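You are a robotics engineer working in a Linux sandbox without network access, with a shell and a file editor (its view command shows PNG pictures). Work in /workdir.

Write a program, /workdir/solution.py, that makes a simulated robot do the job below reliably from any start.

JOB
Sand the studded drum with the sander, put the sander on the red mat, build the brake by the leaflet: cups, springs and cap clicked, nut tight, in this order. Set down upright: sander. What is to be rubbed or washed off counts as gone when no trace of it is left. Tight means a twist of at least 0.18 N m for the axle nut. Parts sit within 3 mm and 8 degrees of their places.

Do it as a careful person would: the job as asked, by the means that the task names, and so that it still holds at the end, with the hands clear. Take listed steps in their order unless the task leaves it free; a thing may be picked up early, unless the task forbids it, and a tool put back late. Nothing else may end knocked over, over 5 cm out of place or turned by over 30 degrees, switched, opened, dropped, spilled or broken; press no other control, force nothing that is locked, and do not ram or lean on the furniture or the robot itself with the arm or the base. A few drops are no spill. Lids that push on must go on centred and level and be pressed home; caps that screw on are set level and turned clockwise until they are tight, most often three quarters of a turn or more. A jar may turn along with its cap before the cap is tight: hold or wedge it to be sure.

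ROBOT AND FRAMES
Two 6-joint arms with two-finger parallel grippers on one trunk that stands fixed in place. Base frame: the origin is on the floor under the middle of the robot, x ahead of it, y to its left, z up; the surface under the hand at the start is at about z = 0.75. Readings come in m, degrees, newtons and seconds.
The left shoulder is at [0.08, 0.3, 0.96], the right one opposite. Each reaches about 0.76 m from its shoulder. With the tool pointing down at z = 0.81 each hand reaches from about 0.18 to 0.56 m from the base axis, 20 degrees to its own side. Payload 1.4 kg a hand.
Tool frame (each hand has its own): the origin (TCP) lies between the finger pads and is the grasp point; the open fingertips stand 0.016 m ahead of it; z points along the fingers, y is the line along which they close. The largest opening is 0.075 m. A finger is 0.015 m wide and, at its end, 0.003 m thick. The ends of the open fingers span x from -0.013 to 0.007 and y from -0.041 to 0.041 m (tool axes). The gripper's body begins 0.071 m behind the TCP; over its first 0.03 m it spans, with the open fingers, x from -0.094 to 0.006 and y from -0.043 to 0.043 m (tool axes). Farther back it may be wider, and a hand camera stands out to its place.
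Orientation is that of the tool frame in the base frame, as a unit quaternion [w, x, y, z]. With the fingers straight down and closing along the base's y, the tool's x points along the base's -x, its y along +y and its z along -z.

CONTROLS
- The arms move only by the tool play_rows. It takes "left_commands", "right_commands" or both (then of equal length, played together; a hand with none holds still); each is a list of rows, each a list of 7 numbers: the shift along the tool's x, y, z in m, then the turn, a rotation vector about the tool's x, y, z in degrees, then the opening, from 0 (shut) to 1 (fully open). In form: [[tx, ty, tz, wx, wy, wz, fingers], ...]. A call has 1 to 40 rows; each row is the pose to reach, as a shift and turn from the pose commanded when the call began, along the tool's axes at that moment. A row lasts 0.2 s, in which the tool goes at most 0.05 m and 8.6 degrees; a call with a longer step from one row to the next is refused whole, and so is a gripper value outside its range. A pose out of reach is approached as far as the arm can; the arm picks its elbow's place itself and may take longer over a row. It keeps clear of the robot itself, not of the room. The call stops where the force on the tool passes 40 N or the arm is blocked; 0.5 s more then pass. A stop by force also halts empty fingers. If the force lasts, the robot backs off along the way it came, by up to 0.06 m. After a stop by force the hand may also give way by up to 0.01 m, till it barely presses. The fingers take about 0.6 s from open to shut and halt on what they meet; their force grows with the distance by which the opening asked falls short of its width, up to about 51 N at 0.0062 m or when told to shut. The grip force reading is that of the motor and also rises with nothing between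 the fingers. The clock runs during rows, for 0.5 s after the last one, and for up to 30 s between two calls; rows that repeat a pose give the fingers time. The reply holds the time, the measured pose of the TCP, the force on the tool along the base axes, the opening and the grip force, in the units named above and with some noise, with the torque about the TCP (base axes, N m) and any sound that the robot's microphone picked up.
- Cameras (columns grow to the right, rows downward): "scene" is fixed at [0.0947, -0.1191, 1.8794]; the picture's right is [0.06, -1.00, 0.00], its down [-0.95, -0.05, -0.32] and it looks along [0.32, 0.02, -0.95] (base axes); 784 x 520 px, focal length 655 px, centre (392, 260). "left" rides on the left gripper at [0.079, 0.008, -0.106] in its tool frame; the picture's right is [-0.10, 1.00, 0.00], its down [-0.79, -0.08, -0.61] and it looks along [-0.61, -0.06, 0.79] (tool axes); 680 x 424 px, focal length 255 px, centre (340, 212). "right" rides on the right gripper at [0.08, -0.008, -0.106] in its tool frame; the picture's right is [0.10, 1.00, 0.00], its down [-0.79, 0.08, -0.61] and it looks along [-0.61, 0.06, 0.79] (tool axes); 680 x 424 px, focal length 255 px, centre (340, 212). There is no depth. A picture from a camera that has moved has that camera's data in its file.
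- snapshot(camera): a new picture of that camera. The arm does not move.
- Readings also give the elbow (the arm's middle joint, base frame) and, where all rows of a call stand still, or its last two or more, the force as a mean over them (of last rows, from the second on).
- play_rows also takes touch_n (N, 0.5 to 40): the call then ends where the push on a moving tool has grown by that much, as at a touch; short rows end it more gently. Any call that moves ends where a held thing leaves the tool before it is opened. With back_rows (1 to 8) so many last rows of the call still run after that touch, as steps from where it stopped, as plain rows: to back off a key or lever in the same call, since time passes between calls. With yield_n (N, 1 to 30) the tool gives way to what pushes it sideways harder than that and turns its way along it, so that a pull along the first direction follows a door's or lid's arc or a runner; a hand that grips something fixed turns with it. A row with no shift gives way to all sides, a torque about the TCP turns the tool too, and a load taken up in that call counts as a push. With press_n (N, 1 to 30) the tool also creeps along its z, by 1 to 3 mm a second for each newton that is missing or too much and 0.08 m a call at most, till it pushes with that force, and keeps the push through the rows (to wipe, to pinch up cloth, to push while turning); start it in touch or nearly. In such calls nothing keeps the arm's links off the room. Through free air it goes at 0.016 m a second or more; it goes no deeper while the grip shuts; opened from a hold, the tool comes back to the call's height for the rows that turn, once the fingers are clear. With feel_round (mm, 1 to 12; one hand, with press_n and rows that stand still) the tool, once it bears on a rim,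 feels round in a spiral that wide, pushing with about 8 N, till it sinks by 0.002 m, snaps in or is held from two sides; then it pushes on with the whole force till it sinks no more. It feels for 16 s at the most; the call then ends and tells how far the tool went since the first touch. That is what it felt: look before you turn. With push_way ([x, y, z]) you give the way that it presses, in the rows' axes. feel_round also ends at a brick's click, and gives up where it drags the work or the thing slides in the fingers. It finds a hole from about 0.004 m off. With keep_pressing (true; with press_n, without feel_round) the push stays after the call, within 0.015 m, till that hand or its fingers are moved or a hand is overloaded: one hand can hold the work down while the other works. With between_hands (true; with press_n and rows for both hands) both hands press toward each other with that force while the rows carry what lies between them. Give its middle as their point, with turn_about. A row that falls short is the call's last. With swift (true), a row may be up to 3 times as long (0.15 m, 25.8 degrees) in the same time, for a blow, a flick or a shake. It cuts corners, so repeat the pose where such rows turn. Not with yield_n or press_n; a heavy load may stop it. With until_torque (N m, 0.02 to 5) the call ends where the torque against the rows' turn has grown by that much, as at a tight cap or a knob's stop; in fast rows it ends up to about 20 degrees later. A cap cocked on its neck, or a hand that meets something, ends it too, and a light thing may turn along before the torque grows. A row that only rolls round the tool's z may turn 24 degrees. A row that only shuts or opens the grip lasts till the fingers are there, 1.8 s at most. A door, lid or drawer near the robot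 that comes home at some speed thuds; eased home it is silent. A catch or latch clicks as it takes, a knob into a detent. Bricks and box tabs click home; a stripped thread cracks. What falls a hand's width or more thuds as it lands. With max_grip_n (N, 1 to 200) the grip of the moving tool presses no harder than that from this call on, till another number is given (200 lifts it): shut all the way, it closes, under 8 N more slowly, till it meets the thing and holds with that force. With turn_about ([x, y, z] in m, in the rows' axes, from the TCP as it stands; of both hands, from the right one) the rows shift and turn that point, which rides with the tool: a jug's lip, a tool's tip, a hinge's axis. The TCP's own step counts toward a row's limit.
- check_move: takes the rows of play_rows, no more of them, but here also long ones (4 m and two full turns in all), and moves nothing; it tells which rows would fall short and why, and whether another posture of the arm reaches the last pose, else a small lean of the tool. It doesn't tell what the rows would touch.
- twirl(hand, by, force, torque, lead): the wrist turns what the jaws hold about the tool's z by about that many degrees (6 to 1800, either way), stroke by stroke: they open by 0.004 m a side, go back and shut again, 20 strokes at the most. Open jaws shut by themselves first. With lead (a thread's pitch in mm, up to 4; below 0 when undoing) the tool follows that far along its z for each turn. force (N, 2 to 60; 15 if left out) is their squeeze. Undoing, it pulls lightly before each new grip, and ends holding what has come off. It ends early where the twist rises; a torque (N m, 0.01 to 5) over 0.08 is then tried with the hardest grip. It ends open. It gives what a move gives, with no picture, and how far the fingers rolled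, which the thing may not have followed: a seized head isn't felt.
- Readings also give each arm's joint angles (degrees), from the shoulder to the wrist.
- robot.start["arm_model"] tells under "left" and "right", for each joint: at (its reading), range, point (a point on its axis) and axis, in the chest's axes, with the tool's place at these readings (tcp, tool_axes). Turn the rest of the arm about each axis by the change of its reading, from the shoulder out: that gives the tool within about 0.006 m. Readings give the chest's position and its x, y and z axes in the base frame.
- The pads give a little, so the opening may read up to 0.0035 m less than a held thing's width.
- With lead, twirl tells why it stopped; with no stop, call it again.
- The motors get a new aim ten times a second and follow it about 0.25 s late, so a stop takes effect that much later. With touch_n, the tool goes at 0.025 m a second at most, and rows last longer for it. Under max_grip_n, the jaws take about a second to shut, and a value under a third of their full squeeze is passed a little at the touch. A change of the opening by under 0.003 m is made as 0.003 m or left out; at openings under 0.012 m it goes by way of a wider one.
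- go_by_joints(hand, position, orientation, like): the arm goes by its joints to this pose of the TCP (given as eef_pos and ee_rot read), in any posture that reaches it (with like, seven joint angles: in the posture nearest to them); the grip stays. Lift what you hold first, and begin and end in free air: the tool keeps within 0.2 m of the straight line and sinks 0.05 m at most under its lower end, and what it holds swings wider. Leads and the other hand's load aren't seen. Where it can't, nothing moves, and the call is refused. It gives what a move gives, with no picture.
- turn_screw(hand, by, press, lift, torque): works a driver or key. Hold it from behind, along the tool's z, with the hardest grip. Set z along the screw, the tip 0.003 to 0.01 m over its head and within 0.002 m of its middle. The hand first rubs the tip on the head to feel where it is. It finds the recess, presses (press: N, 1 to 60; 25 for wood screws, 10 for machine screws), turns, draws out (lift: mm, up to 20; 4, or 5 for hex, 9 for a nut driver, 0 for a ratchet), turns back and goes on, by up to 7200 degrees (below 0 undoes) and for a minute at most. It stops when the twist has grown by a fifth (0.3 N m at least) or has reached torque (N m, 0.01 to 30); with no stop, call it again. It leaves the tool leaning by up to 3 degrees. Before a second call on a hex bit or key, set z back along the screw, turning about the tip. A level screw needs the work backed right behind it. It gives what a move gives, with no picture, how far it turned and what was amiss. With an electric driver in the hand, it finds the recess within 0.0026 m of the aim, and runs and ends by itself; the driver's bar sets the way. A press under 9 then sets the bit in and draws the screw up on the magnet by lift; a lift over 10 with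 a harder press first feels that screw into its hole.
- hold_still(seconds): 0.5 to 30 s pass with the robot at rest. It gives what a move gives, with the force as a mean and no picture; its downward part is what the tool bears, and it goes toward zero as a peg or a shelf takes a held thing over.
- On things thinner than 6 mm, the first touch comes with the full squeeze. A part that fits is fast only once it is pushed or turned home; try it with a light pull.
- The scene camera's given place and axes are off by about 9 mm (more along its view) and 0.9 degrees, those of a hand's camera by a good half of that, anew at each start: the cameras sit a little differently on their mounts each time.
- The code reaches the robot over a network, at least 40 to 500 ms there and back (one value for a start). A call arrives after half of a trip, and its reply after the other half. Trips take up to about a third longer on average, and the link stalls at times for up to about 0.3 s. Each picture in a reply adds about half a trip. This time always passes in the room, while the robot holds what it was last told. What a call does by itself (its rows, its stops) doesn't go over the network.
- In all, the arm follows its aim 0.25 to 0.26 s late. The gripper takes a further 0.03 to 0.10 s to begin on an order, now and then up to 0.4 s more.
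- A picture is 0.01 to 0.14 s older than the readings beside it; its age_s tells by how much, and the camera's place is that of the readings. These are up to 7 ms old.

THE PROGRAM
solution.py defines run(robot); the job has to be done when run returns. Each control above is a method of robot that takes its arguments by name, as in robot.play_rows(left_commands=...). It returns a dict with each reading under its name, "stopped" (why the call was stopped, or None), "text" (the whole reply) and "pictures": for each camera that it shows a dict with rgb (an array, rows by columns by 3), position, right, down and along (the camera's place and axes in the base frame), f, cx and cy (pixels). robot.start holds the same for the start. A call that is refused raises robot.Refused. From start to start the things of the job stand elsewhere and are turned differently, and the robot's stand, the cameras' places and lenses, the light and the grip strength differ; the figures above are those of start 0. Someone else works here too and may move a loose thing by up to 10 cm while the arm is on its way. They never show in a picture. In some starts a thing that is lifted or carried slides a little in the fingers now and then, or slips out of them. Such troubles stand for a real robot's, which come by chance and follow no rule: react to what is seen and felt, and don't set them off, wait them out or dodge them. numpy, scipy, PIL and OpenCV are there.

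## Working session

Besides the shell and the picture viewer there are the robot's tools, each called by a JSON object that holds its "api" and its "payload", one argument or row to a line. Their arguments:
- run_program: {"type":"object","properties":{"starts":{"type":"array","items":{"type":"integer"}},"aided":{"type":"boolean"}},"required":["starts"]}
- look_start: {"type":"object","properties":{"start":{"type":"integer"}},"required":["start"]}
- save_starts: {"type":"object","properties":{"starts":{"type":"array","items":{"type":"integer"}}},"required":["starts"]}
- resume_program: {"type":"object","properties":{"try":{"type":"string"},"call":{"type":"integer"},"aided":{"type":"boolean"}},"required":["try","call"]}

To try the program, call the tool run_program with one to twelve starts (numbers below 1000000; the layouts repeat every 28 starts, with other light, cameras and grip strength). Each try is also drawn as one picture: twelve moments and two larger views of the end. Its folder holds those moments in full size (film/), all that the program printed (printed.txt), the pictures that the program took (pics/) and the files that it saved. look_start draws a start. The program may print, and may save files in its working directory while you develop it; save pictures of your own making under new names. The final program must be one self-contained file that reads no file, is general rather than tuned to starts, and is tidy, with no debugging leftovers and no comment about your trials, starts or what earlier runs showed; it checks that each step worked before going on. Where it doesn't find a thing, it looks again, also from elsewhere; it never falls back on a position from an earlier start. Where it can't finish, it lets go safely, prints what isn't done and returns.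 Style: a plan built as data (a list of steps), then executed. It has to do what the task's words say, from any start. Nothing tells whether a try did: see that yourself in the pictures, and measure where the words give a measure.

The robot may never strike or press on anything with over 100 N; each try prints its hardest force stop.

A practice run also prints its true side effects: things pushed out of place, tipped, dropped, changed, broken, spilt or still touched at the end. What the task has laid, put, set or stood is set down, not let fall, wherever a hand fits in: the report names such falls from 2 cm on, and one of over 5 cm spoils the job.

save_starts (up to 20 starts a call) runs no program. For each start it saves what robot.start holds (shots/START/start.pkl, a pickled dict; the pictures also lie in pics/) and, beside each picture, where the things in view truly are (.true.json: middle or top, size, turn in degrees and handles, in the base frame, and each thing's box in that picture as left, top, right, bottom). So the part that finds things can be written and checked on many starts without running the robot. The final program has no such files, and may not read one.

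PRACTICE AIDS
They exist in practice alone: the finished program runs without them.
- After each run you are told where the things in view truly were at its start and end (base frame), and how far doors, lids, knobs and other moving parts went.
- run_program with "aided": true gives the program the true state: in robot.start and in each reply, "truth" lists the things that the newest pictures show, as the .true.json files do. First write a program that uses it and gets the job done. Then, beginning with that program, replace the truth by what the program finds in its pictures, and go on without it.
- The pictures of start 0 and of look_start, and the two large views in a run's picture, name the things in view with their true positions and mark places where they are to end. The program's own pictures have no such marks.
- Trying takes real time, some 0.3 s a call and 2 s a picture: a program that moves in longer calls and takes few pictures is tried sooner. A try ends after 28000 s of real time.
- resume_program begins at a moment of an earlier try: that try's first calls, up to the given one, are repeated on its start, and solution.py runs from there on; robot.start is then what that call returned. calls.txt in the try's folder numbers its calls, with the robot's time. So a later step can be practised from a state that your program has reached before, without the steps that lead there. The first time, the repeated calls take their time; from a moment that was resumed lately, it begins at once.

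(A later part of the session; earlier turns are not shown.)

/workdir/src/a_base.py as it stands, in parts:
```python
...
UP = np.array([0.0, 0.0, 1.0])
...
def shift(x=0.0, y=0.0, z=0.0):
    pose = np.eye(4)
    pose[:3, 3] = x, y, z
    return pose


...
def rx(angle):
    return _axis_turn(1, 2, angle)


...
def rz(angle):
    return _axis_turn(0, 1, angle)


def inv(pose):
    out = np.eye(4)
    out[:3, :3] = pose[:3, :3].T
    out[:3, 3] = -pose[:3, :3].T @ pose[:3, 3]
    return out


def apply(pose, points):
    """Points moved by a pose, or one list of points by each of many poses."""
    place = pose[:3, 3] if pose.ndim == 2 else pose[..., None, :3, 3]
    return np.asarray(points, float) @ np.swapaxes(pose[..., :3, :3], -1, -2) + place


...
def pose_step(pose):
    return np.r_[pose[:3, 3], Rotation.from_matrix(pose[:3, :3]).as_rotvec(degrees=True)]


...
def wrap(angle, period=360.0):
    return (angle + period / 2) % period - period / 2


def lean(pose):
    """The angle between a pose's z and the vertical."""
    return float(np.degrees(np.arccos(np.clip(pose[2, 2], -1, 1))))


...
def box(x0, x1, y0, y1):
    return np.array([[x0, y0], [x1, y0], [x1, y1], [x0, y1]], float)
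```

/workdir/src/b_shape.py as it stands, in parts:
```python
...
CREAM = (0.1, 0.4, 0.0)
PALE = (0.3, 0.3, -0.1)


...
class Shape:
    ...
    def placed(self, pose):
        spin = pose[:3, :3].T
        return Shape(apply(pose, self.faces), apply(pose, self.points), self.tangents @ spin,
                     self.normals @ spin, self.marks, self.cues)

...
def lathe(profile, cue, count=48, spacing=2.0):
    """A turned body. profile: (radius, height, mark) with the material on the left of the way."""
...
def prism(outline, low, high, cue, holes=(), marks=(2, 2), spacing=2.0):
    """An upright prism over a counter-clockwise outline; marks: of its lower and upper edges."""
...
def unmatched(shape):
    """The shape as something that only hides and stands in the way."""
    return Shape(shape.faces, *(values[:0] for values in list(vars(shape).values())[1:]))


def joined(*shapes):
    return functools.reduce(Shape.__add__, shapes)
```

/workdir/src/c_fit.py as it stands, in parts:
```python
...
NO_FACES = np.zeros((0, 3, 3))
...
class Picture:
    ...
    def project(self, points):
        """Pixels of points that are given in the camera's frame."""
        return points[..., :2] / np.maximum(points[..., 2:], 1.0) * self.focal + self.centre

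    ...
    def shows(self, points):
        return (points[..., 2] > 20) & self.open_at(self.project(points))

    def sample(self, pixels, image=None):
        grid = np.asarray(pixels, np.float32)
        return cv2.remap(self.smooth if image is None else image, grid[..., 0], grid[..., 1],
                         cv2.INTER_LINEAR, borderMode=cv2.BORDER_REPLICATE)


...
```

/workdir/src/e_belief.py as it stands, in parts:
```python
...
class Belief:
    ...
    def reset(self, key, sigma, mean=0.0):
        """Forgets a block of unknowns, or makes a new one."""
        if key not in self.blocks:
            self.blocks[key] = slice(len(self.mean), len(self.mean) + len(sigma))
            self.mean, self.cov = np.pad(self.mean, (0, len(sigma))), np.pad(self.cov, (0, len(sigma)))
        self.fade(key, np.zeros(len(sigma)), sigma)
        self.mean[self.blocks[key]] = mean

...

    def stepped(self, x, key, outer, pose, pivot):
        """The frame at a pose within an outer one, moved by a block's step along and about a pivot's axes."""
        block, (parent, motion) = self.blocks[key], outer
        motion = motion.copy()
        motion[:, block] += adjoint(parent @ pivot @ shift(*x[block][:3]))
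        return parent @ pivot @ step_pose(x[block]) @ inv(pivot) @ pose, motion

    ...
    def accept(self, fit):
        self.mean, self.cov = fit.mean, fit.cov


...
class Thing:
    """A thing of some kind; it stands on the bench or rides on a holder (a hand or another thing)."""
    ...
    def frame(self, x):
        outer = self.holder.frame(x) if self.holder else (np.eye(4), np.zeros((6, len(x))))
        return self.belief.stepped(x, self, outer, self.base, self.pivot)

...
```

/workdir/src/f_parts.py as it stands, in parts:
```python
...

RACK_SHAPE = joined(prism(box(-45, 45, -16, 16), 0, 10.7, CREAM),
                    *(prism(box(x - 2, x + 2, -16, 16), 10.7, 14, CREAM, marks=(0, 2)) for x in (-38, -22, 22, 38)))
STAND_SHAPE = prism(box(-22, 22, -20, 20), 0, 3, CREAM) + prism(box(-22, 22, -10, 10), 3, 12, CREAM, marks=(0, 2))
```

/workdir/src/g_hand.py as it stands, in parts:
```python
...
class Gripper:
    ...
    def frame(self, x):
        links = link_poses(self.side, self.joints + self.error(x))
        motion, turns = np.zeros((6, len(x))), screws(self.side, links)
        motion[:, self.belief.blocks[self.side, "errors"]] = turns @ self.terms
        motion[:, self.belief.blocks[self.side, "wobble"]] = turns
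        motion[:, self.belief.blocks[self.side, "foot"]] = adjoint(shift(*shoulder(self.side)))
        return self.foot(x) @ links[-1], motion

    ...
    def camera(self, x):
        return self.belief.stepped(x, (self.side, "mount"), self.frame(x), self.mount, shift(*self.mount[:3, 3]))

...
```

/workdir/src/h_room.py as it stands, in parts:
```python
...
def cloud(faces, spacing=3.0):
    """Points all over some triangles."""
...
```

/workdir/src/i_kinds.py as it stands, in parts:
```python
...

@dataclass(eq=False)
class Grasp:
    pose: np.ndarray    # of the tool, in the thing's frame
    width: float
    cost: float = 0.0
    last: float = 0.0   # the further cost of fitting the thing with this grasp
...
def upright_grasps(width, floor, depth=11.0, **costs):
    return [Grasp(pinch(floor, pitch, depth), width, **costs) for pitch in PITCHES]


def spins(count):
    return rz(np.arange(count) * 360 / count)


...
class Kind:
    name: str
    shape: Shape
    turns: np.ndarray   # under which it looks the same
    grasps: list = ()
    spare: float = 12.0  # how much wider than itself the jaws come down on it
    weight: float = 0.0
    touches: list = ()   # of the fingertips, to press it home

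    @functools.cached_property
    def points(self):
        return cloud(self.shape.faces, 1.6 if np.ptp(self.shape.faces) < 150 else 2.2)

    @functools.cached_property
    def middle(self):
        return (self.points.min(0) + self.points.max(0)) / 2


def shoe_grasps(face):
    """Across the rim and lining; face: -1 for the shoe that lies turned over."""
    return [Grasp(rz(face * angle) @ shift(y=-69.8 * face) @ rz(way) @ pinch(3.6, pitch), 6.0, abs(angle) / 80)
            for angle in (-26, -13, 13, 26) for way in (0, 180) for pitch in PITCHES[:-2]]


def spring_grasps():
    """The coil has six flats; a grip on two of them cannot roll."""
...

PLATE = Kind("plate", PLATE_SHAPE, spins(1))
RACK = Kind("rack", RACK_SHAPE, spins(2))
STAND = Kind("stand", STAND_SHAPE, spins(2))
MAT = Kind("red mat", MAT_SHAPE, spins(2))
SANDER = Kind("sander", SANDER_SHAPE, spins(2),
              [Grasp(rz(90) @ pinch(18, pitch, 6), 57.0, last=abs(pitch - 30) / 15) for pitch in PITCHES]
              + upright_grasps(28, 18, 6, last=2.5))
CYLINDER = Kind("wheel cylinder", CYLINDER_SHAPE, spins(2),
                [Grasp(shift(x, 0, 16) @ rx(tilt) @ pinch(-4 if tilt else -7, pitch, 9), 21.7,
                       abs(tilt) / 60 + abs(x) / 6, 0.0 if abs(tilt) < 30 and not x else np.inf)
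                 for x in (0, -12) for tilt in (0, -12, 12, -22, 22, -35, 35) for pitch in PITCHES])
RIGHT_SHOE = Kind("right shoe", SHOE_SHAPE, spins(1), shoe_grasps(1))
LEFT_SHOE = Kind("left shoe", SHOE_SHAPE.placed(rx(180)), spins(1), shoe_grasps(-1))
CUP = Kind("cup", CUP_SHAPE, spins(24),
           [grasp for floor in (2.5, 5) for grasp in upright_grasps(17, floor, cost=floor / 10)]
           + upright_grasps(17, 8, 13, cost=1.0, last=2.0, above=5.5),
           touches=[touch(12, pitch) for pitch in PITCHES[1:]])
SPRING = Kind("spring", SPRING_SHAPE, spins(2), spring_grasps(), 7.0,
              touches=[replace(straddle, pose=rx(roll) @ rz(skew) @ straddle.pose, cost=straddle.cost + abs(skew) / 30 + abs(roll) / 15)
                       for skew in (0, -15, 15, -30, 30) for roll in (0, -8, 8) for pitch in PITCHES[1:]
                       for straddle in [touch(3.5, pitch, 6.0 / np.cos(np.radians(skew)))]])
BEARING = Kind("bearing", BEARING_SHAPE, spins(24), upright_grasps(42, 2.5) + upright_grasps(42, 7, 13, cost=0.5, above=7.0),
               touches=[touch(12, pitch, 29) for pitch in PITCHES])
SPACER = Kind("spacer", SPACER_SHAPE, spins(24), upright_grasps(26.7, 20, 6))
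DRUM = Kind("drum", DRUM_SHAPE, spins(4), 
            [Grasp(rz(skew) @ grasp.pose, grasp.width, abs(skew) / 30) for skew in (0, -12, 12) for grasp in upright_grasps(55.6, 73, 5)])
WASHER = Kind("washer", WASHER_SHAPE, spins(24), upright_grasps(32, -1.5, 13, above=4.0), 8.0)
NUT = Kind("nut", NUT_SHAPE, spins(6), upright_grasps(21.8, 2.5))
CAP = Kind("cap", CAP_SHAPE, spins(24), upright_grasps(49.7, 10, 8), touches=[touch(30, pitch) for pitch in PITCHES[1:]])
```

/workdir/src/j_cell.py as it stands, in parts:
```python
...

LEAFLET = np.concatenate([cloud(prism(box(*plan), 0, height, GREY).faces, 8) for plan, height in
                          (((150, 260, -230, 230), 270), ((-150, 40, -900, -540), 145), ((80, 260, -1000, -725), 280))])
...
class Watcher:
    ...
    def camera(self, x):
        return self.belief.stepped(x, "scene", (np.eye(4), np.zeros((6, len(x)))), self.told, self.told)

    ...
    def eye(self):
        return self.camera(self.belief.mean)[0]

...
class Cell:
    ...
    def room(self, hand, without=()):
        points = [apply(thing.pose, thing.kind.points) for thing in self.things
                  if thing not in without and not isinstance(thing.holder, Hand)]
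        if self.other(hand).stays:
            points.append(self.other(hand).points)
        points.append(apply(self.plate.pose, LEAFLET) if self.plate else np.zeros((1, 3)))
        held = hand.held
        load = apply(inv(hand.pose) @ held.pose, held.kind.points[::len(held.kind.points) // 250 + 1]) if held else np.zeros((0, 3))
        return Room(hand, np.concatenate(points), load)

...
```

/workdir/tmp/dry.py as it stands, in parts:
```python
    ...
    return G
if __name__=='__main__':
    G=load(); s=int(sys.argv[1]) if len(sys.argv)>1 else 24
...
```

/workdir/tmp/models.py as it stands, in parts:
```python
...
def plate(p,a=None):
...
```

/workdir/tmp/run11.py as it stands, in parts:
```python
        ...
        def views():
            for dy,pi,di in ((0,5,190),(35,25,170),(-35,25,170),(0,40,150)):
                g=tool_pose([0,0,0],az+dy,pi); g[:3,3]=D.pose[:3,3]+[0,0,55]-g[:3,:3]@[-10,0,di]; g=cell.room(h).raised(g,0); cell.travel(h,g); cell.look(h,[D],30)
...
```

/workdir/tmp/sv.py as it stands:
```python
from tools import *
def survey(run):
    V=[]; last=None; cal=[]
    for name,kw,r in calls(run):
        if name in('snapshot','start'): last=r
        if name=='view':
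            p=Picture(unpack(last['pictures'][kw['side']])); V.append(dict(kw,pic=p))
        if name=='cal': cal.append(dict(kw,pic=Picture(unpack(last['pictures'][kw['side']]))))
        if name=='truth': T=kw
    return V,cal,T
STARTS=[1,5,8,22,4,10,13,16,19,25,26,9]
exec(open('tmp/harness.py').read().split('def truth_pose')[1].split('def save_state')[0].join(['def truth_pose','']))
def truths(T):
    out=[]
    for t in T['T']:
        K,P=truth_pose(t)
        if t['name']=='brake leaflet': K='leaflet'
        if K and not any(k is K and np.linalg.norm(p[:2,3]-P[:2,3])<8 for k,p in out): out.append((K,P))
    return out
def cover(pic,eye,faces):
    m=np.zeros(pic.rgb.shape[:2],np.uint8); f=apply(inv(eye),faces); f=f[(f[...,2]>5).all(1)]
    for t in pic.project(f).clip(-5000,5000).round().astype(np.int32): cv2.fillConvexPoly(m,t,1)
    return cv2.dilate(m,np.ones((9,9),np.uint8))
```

View /workdir/tmp/m1.png

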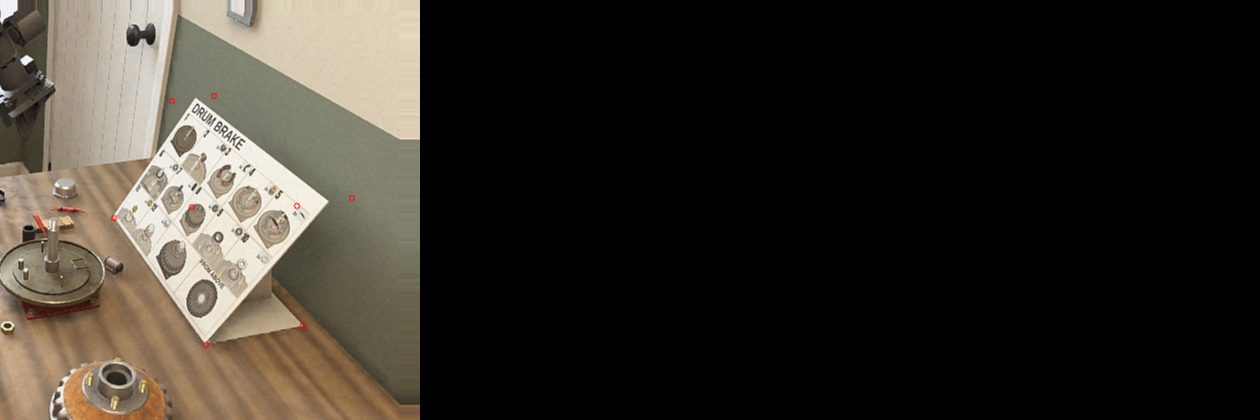

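```bash
cd /workdir; tmp/e <<'EOF'
cut('src/f_parts.py','\n\nRACK_SHAPE',None,'''
RACK_SHAPE = joined(prism(box(-45, 45, -16, 16), 0, 10.7, CREAM),
                    *(prism(box(x - 2, x + 2, -16, 16), 10.7, 14, CREAM, marks=(0, 2)) for x in (-38, -22, 22, 38)))
STAND_SHAPE = lathe([(0, 0, 0), (30, 0, 0), (30, 3, 0), (11, 3, 0), (11, 12, 0), (0, 12, 0)], CREAM)
LEAFLET_SHAPE = (prism([(-96, 0), (-94, 0), (55, 265), (53, 265)], -210, 210, WHITE, marks=(1, 1), spacing=6)
                 + unmatched(prism([(-90, 0), (96, 0), (45, 170)], -205, 205, WHITE))).placed(rx(90))
''')
sub('src/b_shape.py','PALE = (0.3, 0.3, -0.1)','PALE = (0.3, 0.3, -0.1)\nWHITE = (0.1, 0.2, 0.4)')
sub('src/i_kinds.py','''@dataclass(eq=False)
class Kind:
    name: str
    shape: Shape
''','''# Paints: the mix of the logarithms of red, green and blue that is about 1 higher on a thing than on the bench.
PAINTS = {"olive": (-11, 11, 0), "grey": (-3.0, 0, 3.0), "shiny": (-0.9, 0.5, 1.9), "black": (-1.7, -0.3, 1.1),
          "dark": (-0.9, -0.4, 0.1), "red": (1.9, -3.8, 1.9), "yellow": (-2.2, 4.4, -2.2), "brass": (-5.5, 11, -5.5),
          "tan": (2.5, 1.5, 0)}


@dataclass(eq=False)
class Kind:
    name: str
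    shape: Shape
    paint: str
''')
sub('src/i_kinds.py','''    touches: list = ()   # of the fingertips, to press it home

    @functools.cached_property
    def points(self):
        return cloud(self.shape.faces, 1.6 if np.ptp(self.shape.faces) < 150 else 2.2)
''','''    touches: list = ()   # of the fingertips, to press it home
    lies: list = (np.eye(4),)   # the poses in which it rests

    @functools.cached_property
    def points(self):
        size = np.ptp(self.shape.faces)
        return cloud(self.shape.faces, 1.6 if size < 150 else 2.2 if size < 300 else 8)
''')
for a,b in [('PLATE_SHAPE, spins','"olive"'),('RACK_SHAPE, spins','"tan"'),('STAND_SHAPE, spins','"tan"'),('MAT_SHAPE, spins','"red"'),('SANDER_SHAPE, spins','"yellow"'),('CYLINDER_SHAPE, spins','"grey"'),
  ('SHOE_SHAPE, spins','"black"'),('rx(180)), spins','"black"'),('CUP_SHAPE, spins','"brass"'),('SPRING_SHAPE, spins','"red"'),('BEARING_SHAPE, spins','"grey"'),('SPACER_SHAPE, spins','"dark"'),('DRUM_SHAPE, spins','"grey"'),('WASHER_SHAPE, spins','"shiny"'),('NUT_SHAPE, spins','"brass"'),('CAP_SHAPE, spins','"shiny"')]:
    sub('src/i_kinds.py',a,a.replace(', spins',', '+b+', spins'))
sub('src/i_kinds.py','shoe_grasps(1))','shoe_grasps(1), lies=[shift(z=14)])')
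sub('src/i_kinds.py','shoe_grasps(-1))','shoe_grasps(-1), lies=[shift(z=14)])')
sub('src/i_kinds.py','spring_grasps(), 7.0,','spring_grasps(), 7.0, lies=[shift(z=5.2) @ rx(72), shift(z=16.2)],')
sub('src/i_kinds.py','upright_grasps(32, -1.5, 13, above=4.0), 8.0)','''
              upright_grasps(32, -1.5, 13, above=4.0) + upright_grasps(32, 0, 13, cost=0.5, above=2.5), 8.0,
              lies=[np.eye(4), shift(z=12)])''')
sub('src/i_kinds.py','RACK = Kind','LEAFLET = Kind("leaflet", LEAFLET_SHAPE, "shiny", spins(1))\nRACK = Kind')
sub('src/j_cell.py','LEAFLET = np','KEEP_OUT = np')
sub('src/j_cell.py','apply(self.plate.pose, LEAFLET)','apply(self.plate.pose, KEEP_OUT)')
EOF
cat > src/p_find.py <<'EOF'


# ---------------------------------------------------------------------------------------------
# Finding: a kind's paint is sought all over the bench, and the best places are tried by its edges.
# ---------------------------------------------------------------------------------------------

CELL_SIZE, PROBES = 3.0, 40


@functools.cache
def probes(kind, lie):
    """Points on a lying thing, and points just round it."""
    points = apply(kind.lies[lie], kind.points)
    low, high = points[:, :2].min(0) - 12, points[:, :2].max(0) + 12
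    plan = np.mgrid[low[0]:high[0]:1.5, low[1]:high[1]:1.5].reshape(2, -1).T
    distances, nearest = cKDTree(points[:, :2]).query(plan)
    around = np.c_[plan, points[nearest, 2]][(distances > 6) & (distances < 8)]
    return [group[np.linspace(0, len(group) - 1, PROBES).astype(int)] for group in (points, around)]


class View:
    """A picture from a known place. doubt: about that place, in degrees."""

    def __init__(self, picture, eye, hiders, doubt=0.5):
        self.picture, self.eye, self.hiders, self.doubt = picture, eye, hiders, doubt

    def uncovered(self, faces):
        """Which pixels are clear of some triangles."""
        faces, covered = apply(inv(self.eye), faces), np.zeros(self.picture.rgb.shape[:2], np.uint8)
        for corners in self.picture.project(faces[(faces[..., 2] > 5).all(1)]).clip(-9000, 9000).astype(np.int32):
            cv2.fillConvexPoly(covered, corners, 1)
        return cv2.dilate(covered, np.ones((5, 5), np.uint8)) == 0


class Search:
    """Looks for things within a box on the bench, given in some frame, in some views."""

    def __init__(self, frame, area, views, known=()):
        self.grid, self.size = frame @ shift(*area[0]), ((area[2] - area[0]) / CELL_SIZE).astype(int)
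        self.views, self.faces = [], [NO_FACES]
        for view in views:
            view.open = view.uncovered(view.hiders)
            weights = self.weights(view) * self.chart(view, view.open, 0)
            if weights.sum() > 300:
                colours = np.log(view.picture.smooth + 8)
                view.colours = colours - np.median(self.chart(view, colours, 0)[weights > 0.2 * weights.max()], 0)
                self.views.append(view)
        for thing in known:
            self.note(thing.kind, thing.pose)

    def note(self, kind, pose):
        self.faces.append(apply(pose, kind.shape.faces))
        for view in self.views:
            view.open &= view.uncovered(self.faces[-1])

    def spots(self, view, height):
        """Maps (row, column, 1) of the grid at a height to the camera's frame."""
        return (inv(view.eye) @ self.grid @ shift(z=height))[:3, [0, 1, 3]] * [CELL_SIZE, CELL_SIZE, 1]

    def chart(self, view, image, height):
        lens = np.r_[np.c_[view.picture.focal * np.eye(2), view.picture.centre], [UP]]
        return cv2.warpPerspective(image.astype(np.float32), (lens @ self.spots(view, height))[:, [1, 0, 2]],
                                   tuple(self.size[::-1]), flags=cv2.INTER_LINEAR | cv2.WARP_INVERSE_MAP)

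    def weights(self, view):
        """How sharply a view shows each place: pixels to the mm, up to 1."""
        depth = np.tensordot(self.spots(view, 0)[2], [*np.indices(self.size), np.ones(self.size)], 1)
        return np.where(depth > 50, view.picture.focal * np.sqrt(view.eye[2, 3] / depth.clip(50) ** 3), 0).clip(0, 1)

    def candidates(self, kind, count):
        """The poses at which the paint best fills the thing and stays out of what is round it."""
        reach = np.linalg.norm(kind.points[:, :2], axis=1).max()
        tries = [(lie, yaw) for lie in range(len(kind.lies)) for yaw in yaws_to_try(kind, lie)]
        scores, totals = np.zeros((len(tries), *self.size), np.float32), np.full(self.size, 0.4)
        margin = int((reach + 16) / CELL_SIZE) + 2
        for view in self.views:
            likeness = ((view.colours @ np.float32(PAINTS[kind.paint])).clip(0, 1) - 0.4) * view.open
            chart = functools.cache(lambda level: np.pad(self.chart(view, likeness, 6 * level), margin))
            weights = self.weights(view)
            slack = np.ones((2 * round(view.doubt * 3) + 1,) * 2, np.uint8)
            totals += weights * cv2.blur(self.chart(view, view.open, kind.middle[2]), (margin, margin))
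            for score, (lie, yaw) in zip(scores, tries):
                own = np.zeros(self.size, np.float32)
                for add, group in zip((np.add, np.subtract), probes(kind, lie)):
                    for i, j, level in np.round(apply(rz(yaw), group) / [CELL_SIZE, CELL_SIZE, 6] + [margin, margin, 0]).astype(int):
                        add(own, chart(level)[i:i + self.size[0], j:j + self.size[1]], out=own)
                score += weights * (own + cv2.dilate(own, slack)) / (2 * PROBES)
        scores /= totals
        found = []
        for _ in range(count):
            k, i, j = np.unravel_index(scores.argmax(), scores.shape)
            lie, yaw = tries[k]
            found.append((float(scores[k, i, j]), self.grid @ shift(i * CELL_SIZE, j * CELL_SIZE) @ rz(yaw) @ kind.lies[lie]))
            alike = [other == lie and abs(wrap(angle - yaw)) < 35 for other, angle in tries]
            near = int(reach / CELL_SIZE / 2) + 3
            scores[alike, max(i - near, 0):i + near + 1, max(j - near, 0):j + near + 1] = -1
        return found

    def clearest(self, kind, pose, count):
        points = apply(pose, kind.points[::len(kind.points) // 60])
        merits = []
        for view in self.views:
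            seen = apply(inv(view.eye), points)
            shown = view.picture.shows(seen) & (view.picture.sample(view.picture.project(seen)[None], np.uint8(view.open))[0] > 0)
            merits.append(shown.mean() ** 2 * view.picture.focal / np.linalg.norm(seen.mean(0)))
        return [self.views[k] for k in np.argsort(merits)[::-1][:count] if merits[k] > 0.2 * max(merits)]

    def tried(self, kind, pose):
        """A pose made exact by the edges in the clearest views, and the share of the edges that were met."""
        belief, met, count = Belief(), 0.0, 10
        thing = Thing(belief, kind, pose, [6, 6, 0.3, 0.05, 0.05, 8])
        for view in self.clearest(kind, pose, 3):
            belief.reset(view, [2, 2, 2] + [view.doubt] * 3)
            camera = functools.partial(belief.stepped, key=view, outer=belief.world, pose=view.eye, pivot=view.eye)
            fit = belief.fit(view.picture, camera, [thing.sight], np.concatenate([view.hiders, *self.faces]))
            belief.accept(fit)
            met, count = met + fit.scores[0] * fit.counts[0] * np.exp(-fit.surprise ** 2 / 100), count + fit.counts[0]
        return met / count, thing.pose

    def find(self, kinds, count=4):
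        """The best find of one of some kinds, as its merit, kind and pose."""
        finds = [(paint, kind, pose) for kind in kinds for paint, pose in self.candidates(kind, count)]
        best = max(paint for paint, _, _ in finds)
        tries = [(paint, kind, *self.tried(kind, pose)) for paint, kind, pose in finds if paint > 0.6 * best or paint == best]
        paint, kind, edges, pose = max(tries, key=lambda found: found[0] + 2 * found[2])
        self.last = sorted([(round(t[0], 2), round(t[2], 2)) for t in tries], key=lambda t: -t[0] - 2 * t[1])[:3]
        return paint + 2 * edges, kind, pose


def yaws_to_try(kind, lie):
    if len(kind.turns) > 6 or kind is PLATE:
        return [0]
    period = 360 / (len(kind.turns) if lean(kind.lies[lie]) < 1 else 1)
    return np.arange(0, period, 15 if np.ptp(kind.points) < 300 else 6)
EOF
tmp/e <<'EOF'
sub('src/e_belief.py','''    def stepped(self, x, key, outer, pose, pivot):
        """The frame at a pose within an outer one, moved by a block's step along and about a pivot's axes."""
        block, (parent, motion) = self.blocks[key], outer
        motion = motion.copy()
''','''    def stepped(self, x, key, pose, pivot, outer=None):
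        """The frame at a pose within an outer one, moved by a block's step along and about a pivot's axes."""
        block = self.blocks[key]
        parent, motion = outer(x) if outer else (np.eye(4), np.zeros((6, len(x))))
''')
sub('src/e_belief.py','''        outer = self.holder.frame(x) if self.holder else (np.eye(4), np.zeros((6, len(x))))
        return self.belief.stepped(x, self, outer, self.base, self.pivot)''','''        return self.belief.stepped(x, self, self.base, self.pivot, self.holder and self.holder.frame)''')
sub('src/g_hand.py','self.belief.stepped(x, (self.side, "mount"), self.frame(x), self.mount, shift(*self.mount[:3, 3]))','self.belief.stepped(x, (self.side, "mount"), self.mount, shift(*self.mount[:3, 3]), self.frame)')
sub('src/j_cell.py','self.belief.stepped(x, "scene", (np.eye(4), np.zeros((6, len(x)))), self.told, self.told)','self.belief.stepped(x, "scene", self.told, self.told)')
sub('src/p_find.py','outer=belief.world, ','')
EOF
cat > tmp/tf.py <<'EOF'
from sv import *
LOG=lambda *a:None
ORDER=[[DRUM],[LEAFLET],[MAT],[SANDER],[RIGHT_SHOE,LEFT_SHOE],'other',[CAP],[BEARING],[BEARING],[CYLINDER],[SPACER],[WASHER],[SPRING],[SPRING],[NUT],[CUP],[CUP],[RACK]]
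def test(s,verbose=False):
    V,cal,T=survey(f'057_start{s}'); tr=truths(T); t0=time.time()
    tr=[(LEAFLET,p@rz(90)) if k=='leaflet' else (k,p) for k,p in tr]+[(RACK,T['plate']@shift(70,200))]
    S=Search(T['plate'],box(-280,360,-480,480),[View(v['pic'],v['eye'],v['hiders']) for v in V if v['tag'] in('survey','scene')]); S.note(PLATE,T['plate']); out=[]
    for kinds in ORDER:
        if kinds=='other': kinds=[RIGHT_SHOE if k is LEFT_SHOE else LEFT_SHOE]
        m,k,p=S.find(kinds); S.note(k,p)
        c=[(np.linalg.norm(apply(p,k.middle)-apply(q,k.middle)),min(np.linalg.norm(pose_step(inv(p@u)@q)[3:]) for u in k.turns)) for K,q in tr if K is k]
        d,a=min(c) if c else (-1,0); bad=d>7 or a>10
        out.append(f"{k.name[-6:]}:{m:.1f}"+(f"!{d:.0f}/{a:.0f}{S.last}" if bad else f"/{d:.0f}"))
    print(s,f'{time.time()-t0:.0f}s',*out,flush=True)
if __name__=='__main__':
    for s in eval(sys.argv[1]): test(s)
EOF
export OMP_NUM_THREADS=1; timeout 500 python tmp/tf.py "[13,1]"
```

```text
13 11s drum:2.0!265/34[(1.5, np.float64(0.25)), (1.53, np.float64(0.22)), (1.07, np.float64(0.24))] eaflet:2.0/-1 ed mat:2.5!457/87[(1.43, np.float64(0.52)), (1.26, np.float64(0.54)), (1.41, np.float64(0.41))] sander:1.7!419/78[(1.27, np.float64(0.23)), (1.24, np.float64(0.23)), (1.25, np.float64(0.21))] t shoe:2.2!492/166[(1.92, np.float64(0.13)), (1.44, np.float64(0.27)), (1.4, np.float64(0.2))] t shoe:1.8!268/49[(1.49, np.float64(0.17)), (1.36, np.float64(0.08)), (1.24, np.float64(0.14))] cap:2.1!427/3[(1.38, np.float64(0.38)), (1.19, np.float64(0.34)), (1.34, np.float64(0.24))] earing:1.8!388/1[(0.95, np.float64(0.45)), (0.96, np.float64(0.34)), (0.99, 0.0)] earing:1.9!386/1[(0.96, np.float64(0.46)), (0.96, np.float64(0.34)), (0.99, 0.0)] linder:1.4!341/36[(1.08, np.float64(0.17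)), (1.16, 0.0), (1.02, np.float64(0.03))] spacer:1.4!222/6[(0.87, np.float64(0.27)), (0.73, np.float64(0.3)), (0.79, np.float64(0.26))] washer:1.6!155/0[(1.21, np.float64(0.18)), (1.27, 0.0), (1.24, 0.0)] spring:1.0!279/81[(0.79, np.float64(0.13)), (0.77, np.float64(0.09)), (0.76, np.float64(0.0))] spring:1.0!278/96[(0.77, np.float64(0.09)), (0.77, np.float64(0.09)), (0.76, np.float64(0.0))] nut:1.5!338/12[(0.93, np.float64(0.26)), (1.0, 0.0), (0.91, 0.0)] cup:0.9!197/4[(0.92, 0.0), (0.88, 0.0), (0.88, 0.0)] cup:0.9!197/4[(0.92, 0.0), (0.88, 0.0), (0.88, 0.0)] rack:1.9!181/16[(1.08, np.float64(0.41)), (1.09, np.float64(0.07)), (1.07, np.float64(0.0))]
1 11s drum:2.5!276/27[(2.0, np.float64(0.24)), (1.72, np.float64(0.21))] eaflet:1.8/-1 ed mat:3.0!339/1[(1.76, np.float64(0.62)), (1.57, np.float64(0.18)), (1.44, np.float64(0.2))] sander:1.9!172/57[(1.3, np.float64(0.31)), (1.17, np.float64(0.32)), (1.21, np.float64(0.24))] t shoe:1.6!436/143[(1.25, np.float64(0.15)), (1.26, np.float64(0.12)), (1.22, np.float64(0.14))] t shoe:1.2!305/28[(0.9, np.float64(0.15)), (0.95, np.float64(0.12)), (0.92, np.float64(0.13))] cap:1.5!403/2[(1.27, np.float64(0.13)), (1.14, np.float64(0.06)), (1.11, np.float64(0.02))] earing:1.3!165/6[(1.32, 0.0), (1.01, 0.0), (0.88, 0.0)] earing:1.4!167/6[(1.4, 0.0), (1.01, 0.0), (0.85, 0.0)] linder:1.9!212/4[(0.9, np.float64(0.48)), (0.84, 0.0), (0.8, 0.0)] spacer:1.4!305/7[(0.81, np.float64(0.27)), (0.78, np.float64(0.27)), (0.83, np.float64(0.2))] washer:1.4!134/0[(1.39, 0.0), (1.03, 0.0), (0.93, 0.0)] spring:0.9!213/107[(0.89, np.float64(0.02)), (0.87, np.float64(0.0)), (0.76, np.float64(0.0))] spring:0.9!223/130[(0.88, np.float64(0.0)), (0.87, np.float64(0.0)), (0.79, np.float64(0.02))] nut:1.2!75/5[(0.79, np.float64(0.19)), (0.79, 0.0), (0.76, 0.0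)] cup:0.9!459/2[(0.85, 0.0), (0.84, 0.0), (0.8, 0.0)] cup:0.8!459/2[(0.84, 0.0), (0.84, 0.0), (0.8, 0.0)] rack:1.7!279/85[(1.14, np.float64(0.26)), (0.92, np.float64(0.2)), (1.05, np.float64(0.06))]
```

```bash
cd /workdir && wc -l src/*.py tmp/*.py && cat src/p_find.py
```

```text
   124 src/a_base.py
   138 src/b_shape.py
   145 src/c_fit.py
    71 src/d_kin.py
    41 src/dev0.py
    25 src/dev1.py
   131 src/e_belief.py
    65 src/f_parts.py
   255 src/g_hand.py
   156 src/h_room.py
   115 src/i_kinds.py
   109 src/j_cell.py
   127 src/k_route.py
   242 src/l_moves.py
    79 src/m_sand.py
   257 src/n_drum.py
    80 src/o_nut.py
   134 src/p_find.py
     7 tmp/a.py
    52 tmp/ba.py
    18 tmp/blk.py
    44 tmp/calfit.py
    28 tmp/dry.py
     4 tmp/ed.py
    21 tmp/feas.py
    15 tmp/feas2.py
    23 tmp/fing.py
    20 tmp/fitp.py
    93 tmp/harness.py
     4 tmp/j4.py
    43 tmp/joint.py
    13 tmp/joint2.py
    22 tmp/joint3.py
    16 tmp/lay.py
    52 tmp/models.py
    13 tmp/mont.py
    18 tmp/off.py
   126 tmp/old_k_moves.py
    19 tmp/ov.py
    86 tmp/parts.py
    11 tmp/pl_inl.py
    10 tmp/plate.py
    10 tmp/rect.py
    13 tmp/redo.py
    38 tmp/rep.py
    32 tmp/run1.py
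    17 tmp/run10.py
    24 tmp/run11.py
    19 tmp/run12.py
    20 tmp/run13.py
    15 tmp/run14.py
    37 tmp/run15.py
    26 tmp/run2.py
    22 tmp/run3.py
    32 tmp/run4.py
    63 tmp/run5.py
    12 tmp/run6.py
    11 tmp/run7.py
    19 tmp/run8.py
     8 tmp/run9.py
    23 tmp/sv.py
    16 tmp/tf.py
    60 tmp/tools.py
     9 tmp/two.py
    18 tmp/two2.py
    12 tmp/v1.py
    21 tmp/v2.py
    14 tmp/v3.py
    18 tmp/v4.py
    11 tmp/v5.py
  3672 total


# ---------------------------------------------------------------------------------------------
# Finding: a kind's paint is sought all over the bench, and the best places are tried by its edges.
# ---------------------------------------------------------------------------------------------

CELL_SIZE, PROBES = 3.0, 40


@functools.cache
def probes(kind, lie):
    """Points on a lying thing, and points just round it."""
    points = apply(kind.lies[lie], kind.points)
    low, high = points[:, :2].min(0) - 12, points[:, :2].max(0) + 12
    plan = np.mgrid[low[0]:high[0]:1.5, low[1]:high[1]:1.5].reshape(2, -1).T
    distances, nearest = cKDTree(points[:, :2]).query(plan)
    around = np.c_[plan, points[nearest, 2]][(distances > 6) & (distances < 8)]
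    return [group[np.linspace(0, len(group) - 1, PROBES).astype(int)] for group in (points, around)]


class View:
    """A picture from a known place. doubt: about that place, in degrees."""

    def __init__(self, picture, eye, hiders, doubt=0.5):
        self.picture, self.eye, self.hiders, self.doubt = picture, eye, hiders, doubt

    def uncovered(self, faces):
        """Which pixels are clear of some triangles."""
        faces, covered = apply(inv(self.eye), faces), np.zeros(self.picture.rgb.shape[:2], np.uint8)
        for corners in self.picture.project(faces[(faces[..., 2] > 5).all(1)]).clip(-9000, 9000).astype(np.int32):
            cv2.fillConvexPoly(covered, corners, 1)
        return cv2.dilate(covered, np.ones((5, 5), np.uint8)) == 0


class Search:
    """Looks for things within a box on the bench, given in some frame, in some views."""

    def __init__(self, frame, area, views, known=()):
        self.grid, self.size = frame @ shift(*area[0]), ((area[2] - area[0]) / CELL_SIZE).astype(int)
        self.views, self.faces = [], [NO_FACES]
        for view in views:
            view.open = view.uncovered(view.hiders)
            weights = self.weights(view) * self.chart(view, view.open, 0)
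            if weights.sum() > 300:
                colours = np.log(view.picture.smooth + 8)
                view.colours = colours - np.median(self.chart(view, colours, 0)[weights > 0.2 * weights.max()], 0)
                self.views.append(view)
        for thing in known:
            self.note(thing.kind, thing.pose)

    def note(self, kind, pose):
        self.faces.append(apply(pose, kind.shape.faces))
        for view in self.views:
            view.open &= view.uncovered(self.faces[-1])

    def spots(self, view, height):
        """Maps (row, column, 1) of the grid at a height to the camera's frame."""
        return (inv(view.eye) @ self.grid @ shift(z=height))[:3, [0, 1, 3]] * [CELL_SIZE, CELL_SIZE, 1]

    def chart(self, view, image, height):
        lens = np.r_[np.c_[view.picture.focal * np.eye(2), view.picture.centre], [UP]]
        return cv2.warpPerspective(image.astype(np.float32), (lens @ self.spots(view, height))[:, [1, 0, 2]],
                                   tuple(self.size[::-1]), flags=cv2.INTER_LINEAR | cv2.WARP_INVERSE_MAP)

    def weights(self, view):
        """How sharply a view shows each place: pixels to the mm, up to 1."""
        depth = np.tensordot(self.spots(view, 0)[2], [*np.indices(self.size), np.ones(self.size)], 1)
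        return np.where(depth > 50, view.picture.focal * np.sqrt(view.eye[2, 3] / depth.clip(50) ** 3), 0).clip(0, 1)

    def candidates(self, kind, count):
        """The poses at which the paint best fills the thing and stays out of what is round it."""
        reach = np.linalg.norm(kind.points[:, :2], axis=1).max()
        tries = [(lie, yaw) for lie in range(len(kind.lies)) for yaw in yaws_to_try(kind, lie)]
        scores, totals = np.zeros((len(tries), *self.size), np.float32), np.full(self.size, 0.4)
        margin = int((reach + 16) / CELL_SIZE) + 2
        for view in self.views:
            likeness = ((view.colours @ np.float32(PAINTS[kind.paint])).clip(0, 1) - 0.4) * view.open
            chart = functools.cache(lambda level: np.pad(self.chart(view, likeness, 6 * level), margin))
            weights = self.weights(view)
            slack = np.ones((2 * round(view.doubt * 3) + 1,) * 2, np.uint8)
            totals += weights * cv2.blur(self.chart(view, view.open, kind.middle[2]), (margin, margin))
            for score, (lie, yaw) in zip(scores, tries):
                own = np.zeros(self.size, np.float32)
                for add, group in zip((np.add, np.subtract), probes(kind, lie)):
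                    for i, j, level in np.round(apply(rz(yaw), group) / [CELL_SIZE, CELL_SIZE, 6] + [margin, margin, 0]).astype(int):
                        add(own, chart(level)[i:i + self.size[0], j:j + self.size[1]], out=own)
                score += weights * (own + cv2.dilate(own, slack)) / (2 * PROBES)
        scores /= totals
        found = []
        for _ in range(count):
            k, i, j = np.unravel_index(scores.argmax(), scores.shape)
            lie, yaw = tries[k]
            found.append((float(scores[k, i, j]), self.grid @ shift(i * CELL_SIZE, j * CELL_SIZE) @ rz(yaw) @ kind.lies[lie]))
            alike = [other == lie and abs(wrap(angle - yaw)) < 35 for other, angle in tries]
            near = int(reach / CELL_SIZE / 2) + 3
            scores[alike, max(i - near, 0):i + near + 1, max(j - near, 0):j + near + 1] = -1
        return found

    def clearest(self, kind, pose, count):
        points = apply(pose, kind.points[::len(kind.points) // 60])
        merits = []
        for view in self.views:
            seen = apply(inv(view.eye), points)
            shown = view.picture.shows(seen) & (view.picture.sample(view.picture.project(seen)[None], np.uint8(view.open))[0] > 0)
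            merits.append(shown.mean() ** 2 * view.picture.focal / np.linalg.norm(seen.mean(0)))
        return [self.views[k] for k in np.argsort(merits)[::-1][:count] if merits[k] > 0.2 * max(merits)]

    def tried(self, kind, pose):
        """A pose made exact by the edges in the clearest views, and the share of the edges that were met."""
        belief, met, count = Belief(), 0.0, 10
        thing = Thing(belief, kind, pose, [6, 6, 0.3, 0.05, 0.05, 8])
        for view in self.clearest(kind, pose, 3):
            belief.reset(view, [2, 2, 2] + [view.doubt] * 3)
            camera = functools.partial(belief.stepped, key=view, pose=view.eye, pivot=view.eye)
            fit = belief.fit(view.picture, camera, [thing.sight], np.concatenate([view.hiders, *self.faces]))
            belief.accept(fit)
            met, count = met + fit.scores[0] * fit.counts[0] * np.exp(-fit.surprise ** 2 / 100), count + fit.counts[0]
        return met / count, thing.pose

    def find(self, kinds, count=4):
        """The best find of one of some kinds, as its merit, kind and pose."""
        finds = [(paint, kind, pose) for kind in kinds for paint, pose in self.candidates(kind, count)]
        best = max(paint for paint, _, _ in finds)
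        tries = [(paint, kind, *self.tried(kind, pose)) for paint, kind, pose in finds if paint > 0.6 * best or paint == best]
        paint, kind, edges, pose = max(tries, key=lambda found: found[0] + 2 * found[2])
        self.last = sorted([(round(t[0], 2), round(t[2], 2)) for t in tries], key=lambda t: -t[0] - 2 * t[1])[:3]
        return paint + 2 * edges, kind, pose


def yaws_to_try(kind, lie):
    if len(kind.turns) > 6 or kind is PLATE:
        return [0]
    period = 360 / (len(kind.turns) if lean(kind.lies[lie]) < 1 else 1)
    return np.arange(0, period, 15 if np.ptp(kind.points) < 300 else 6)
```

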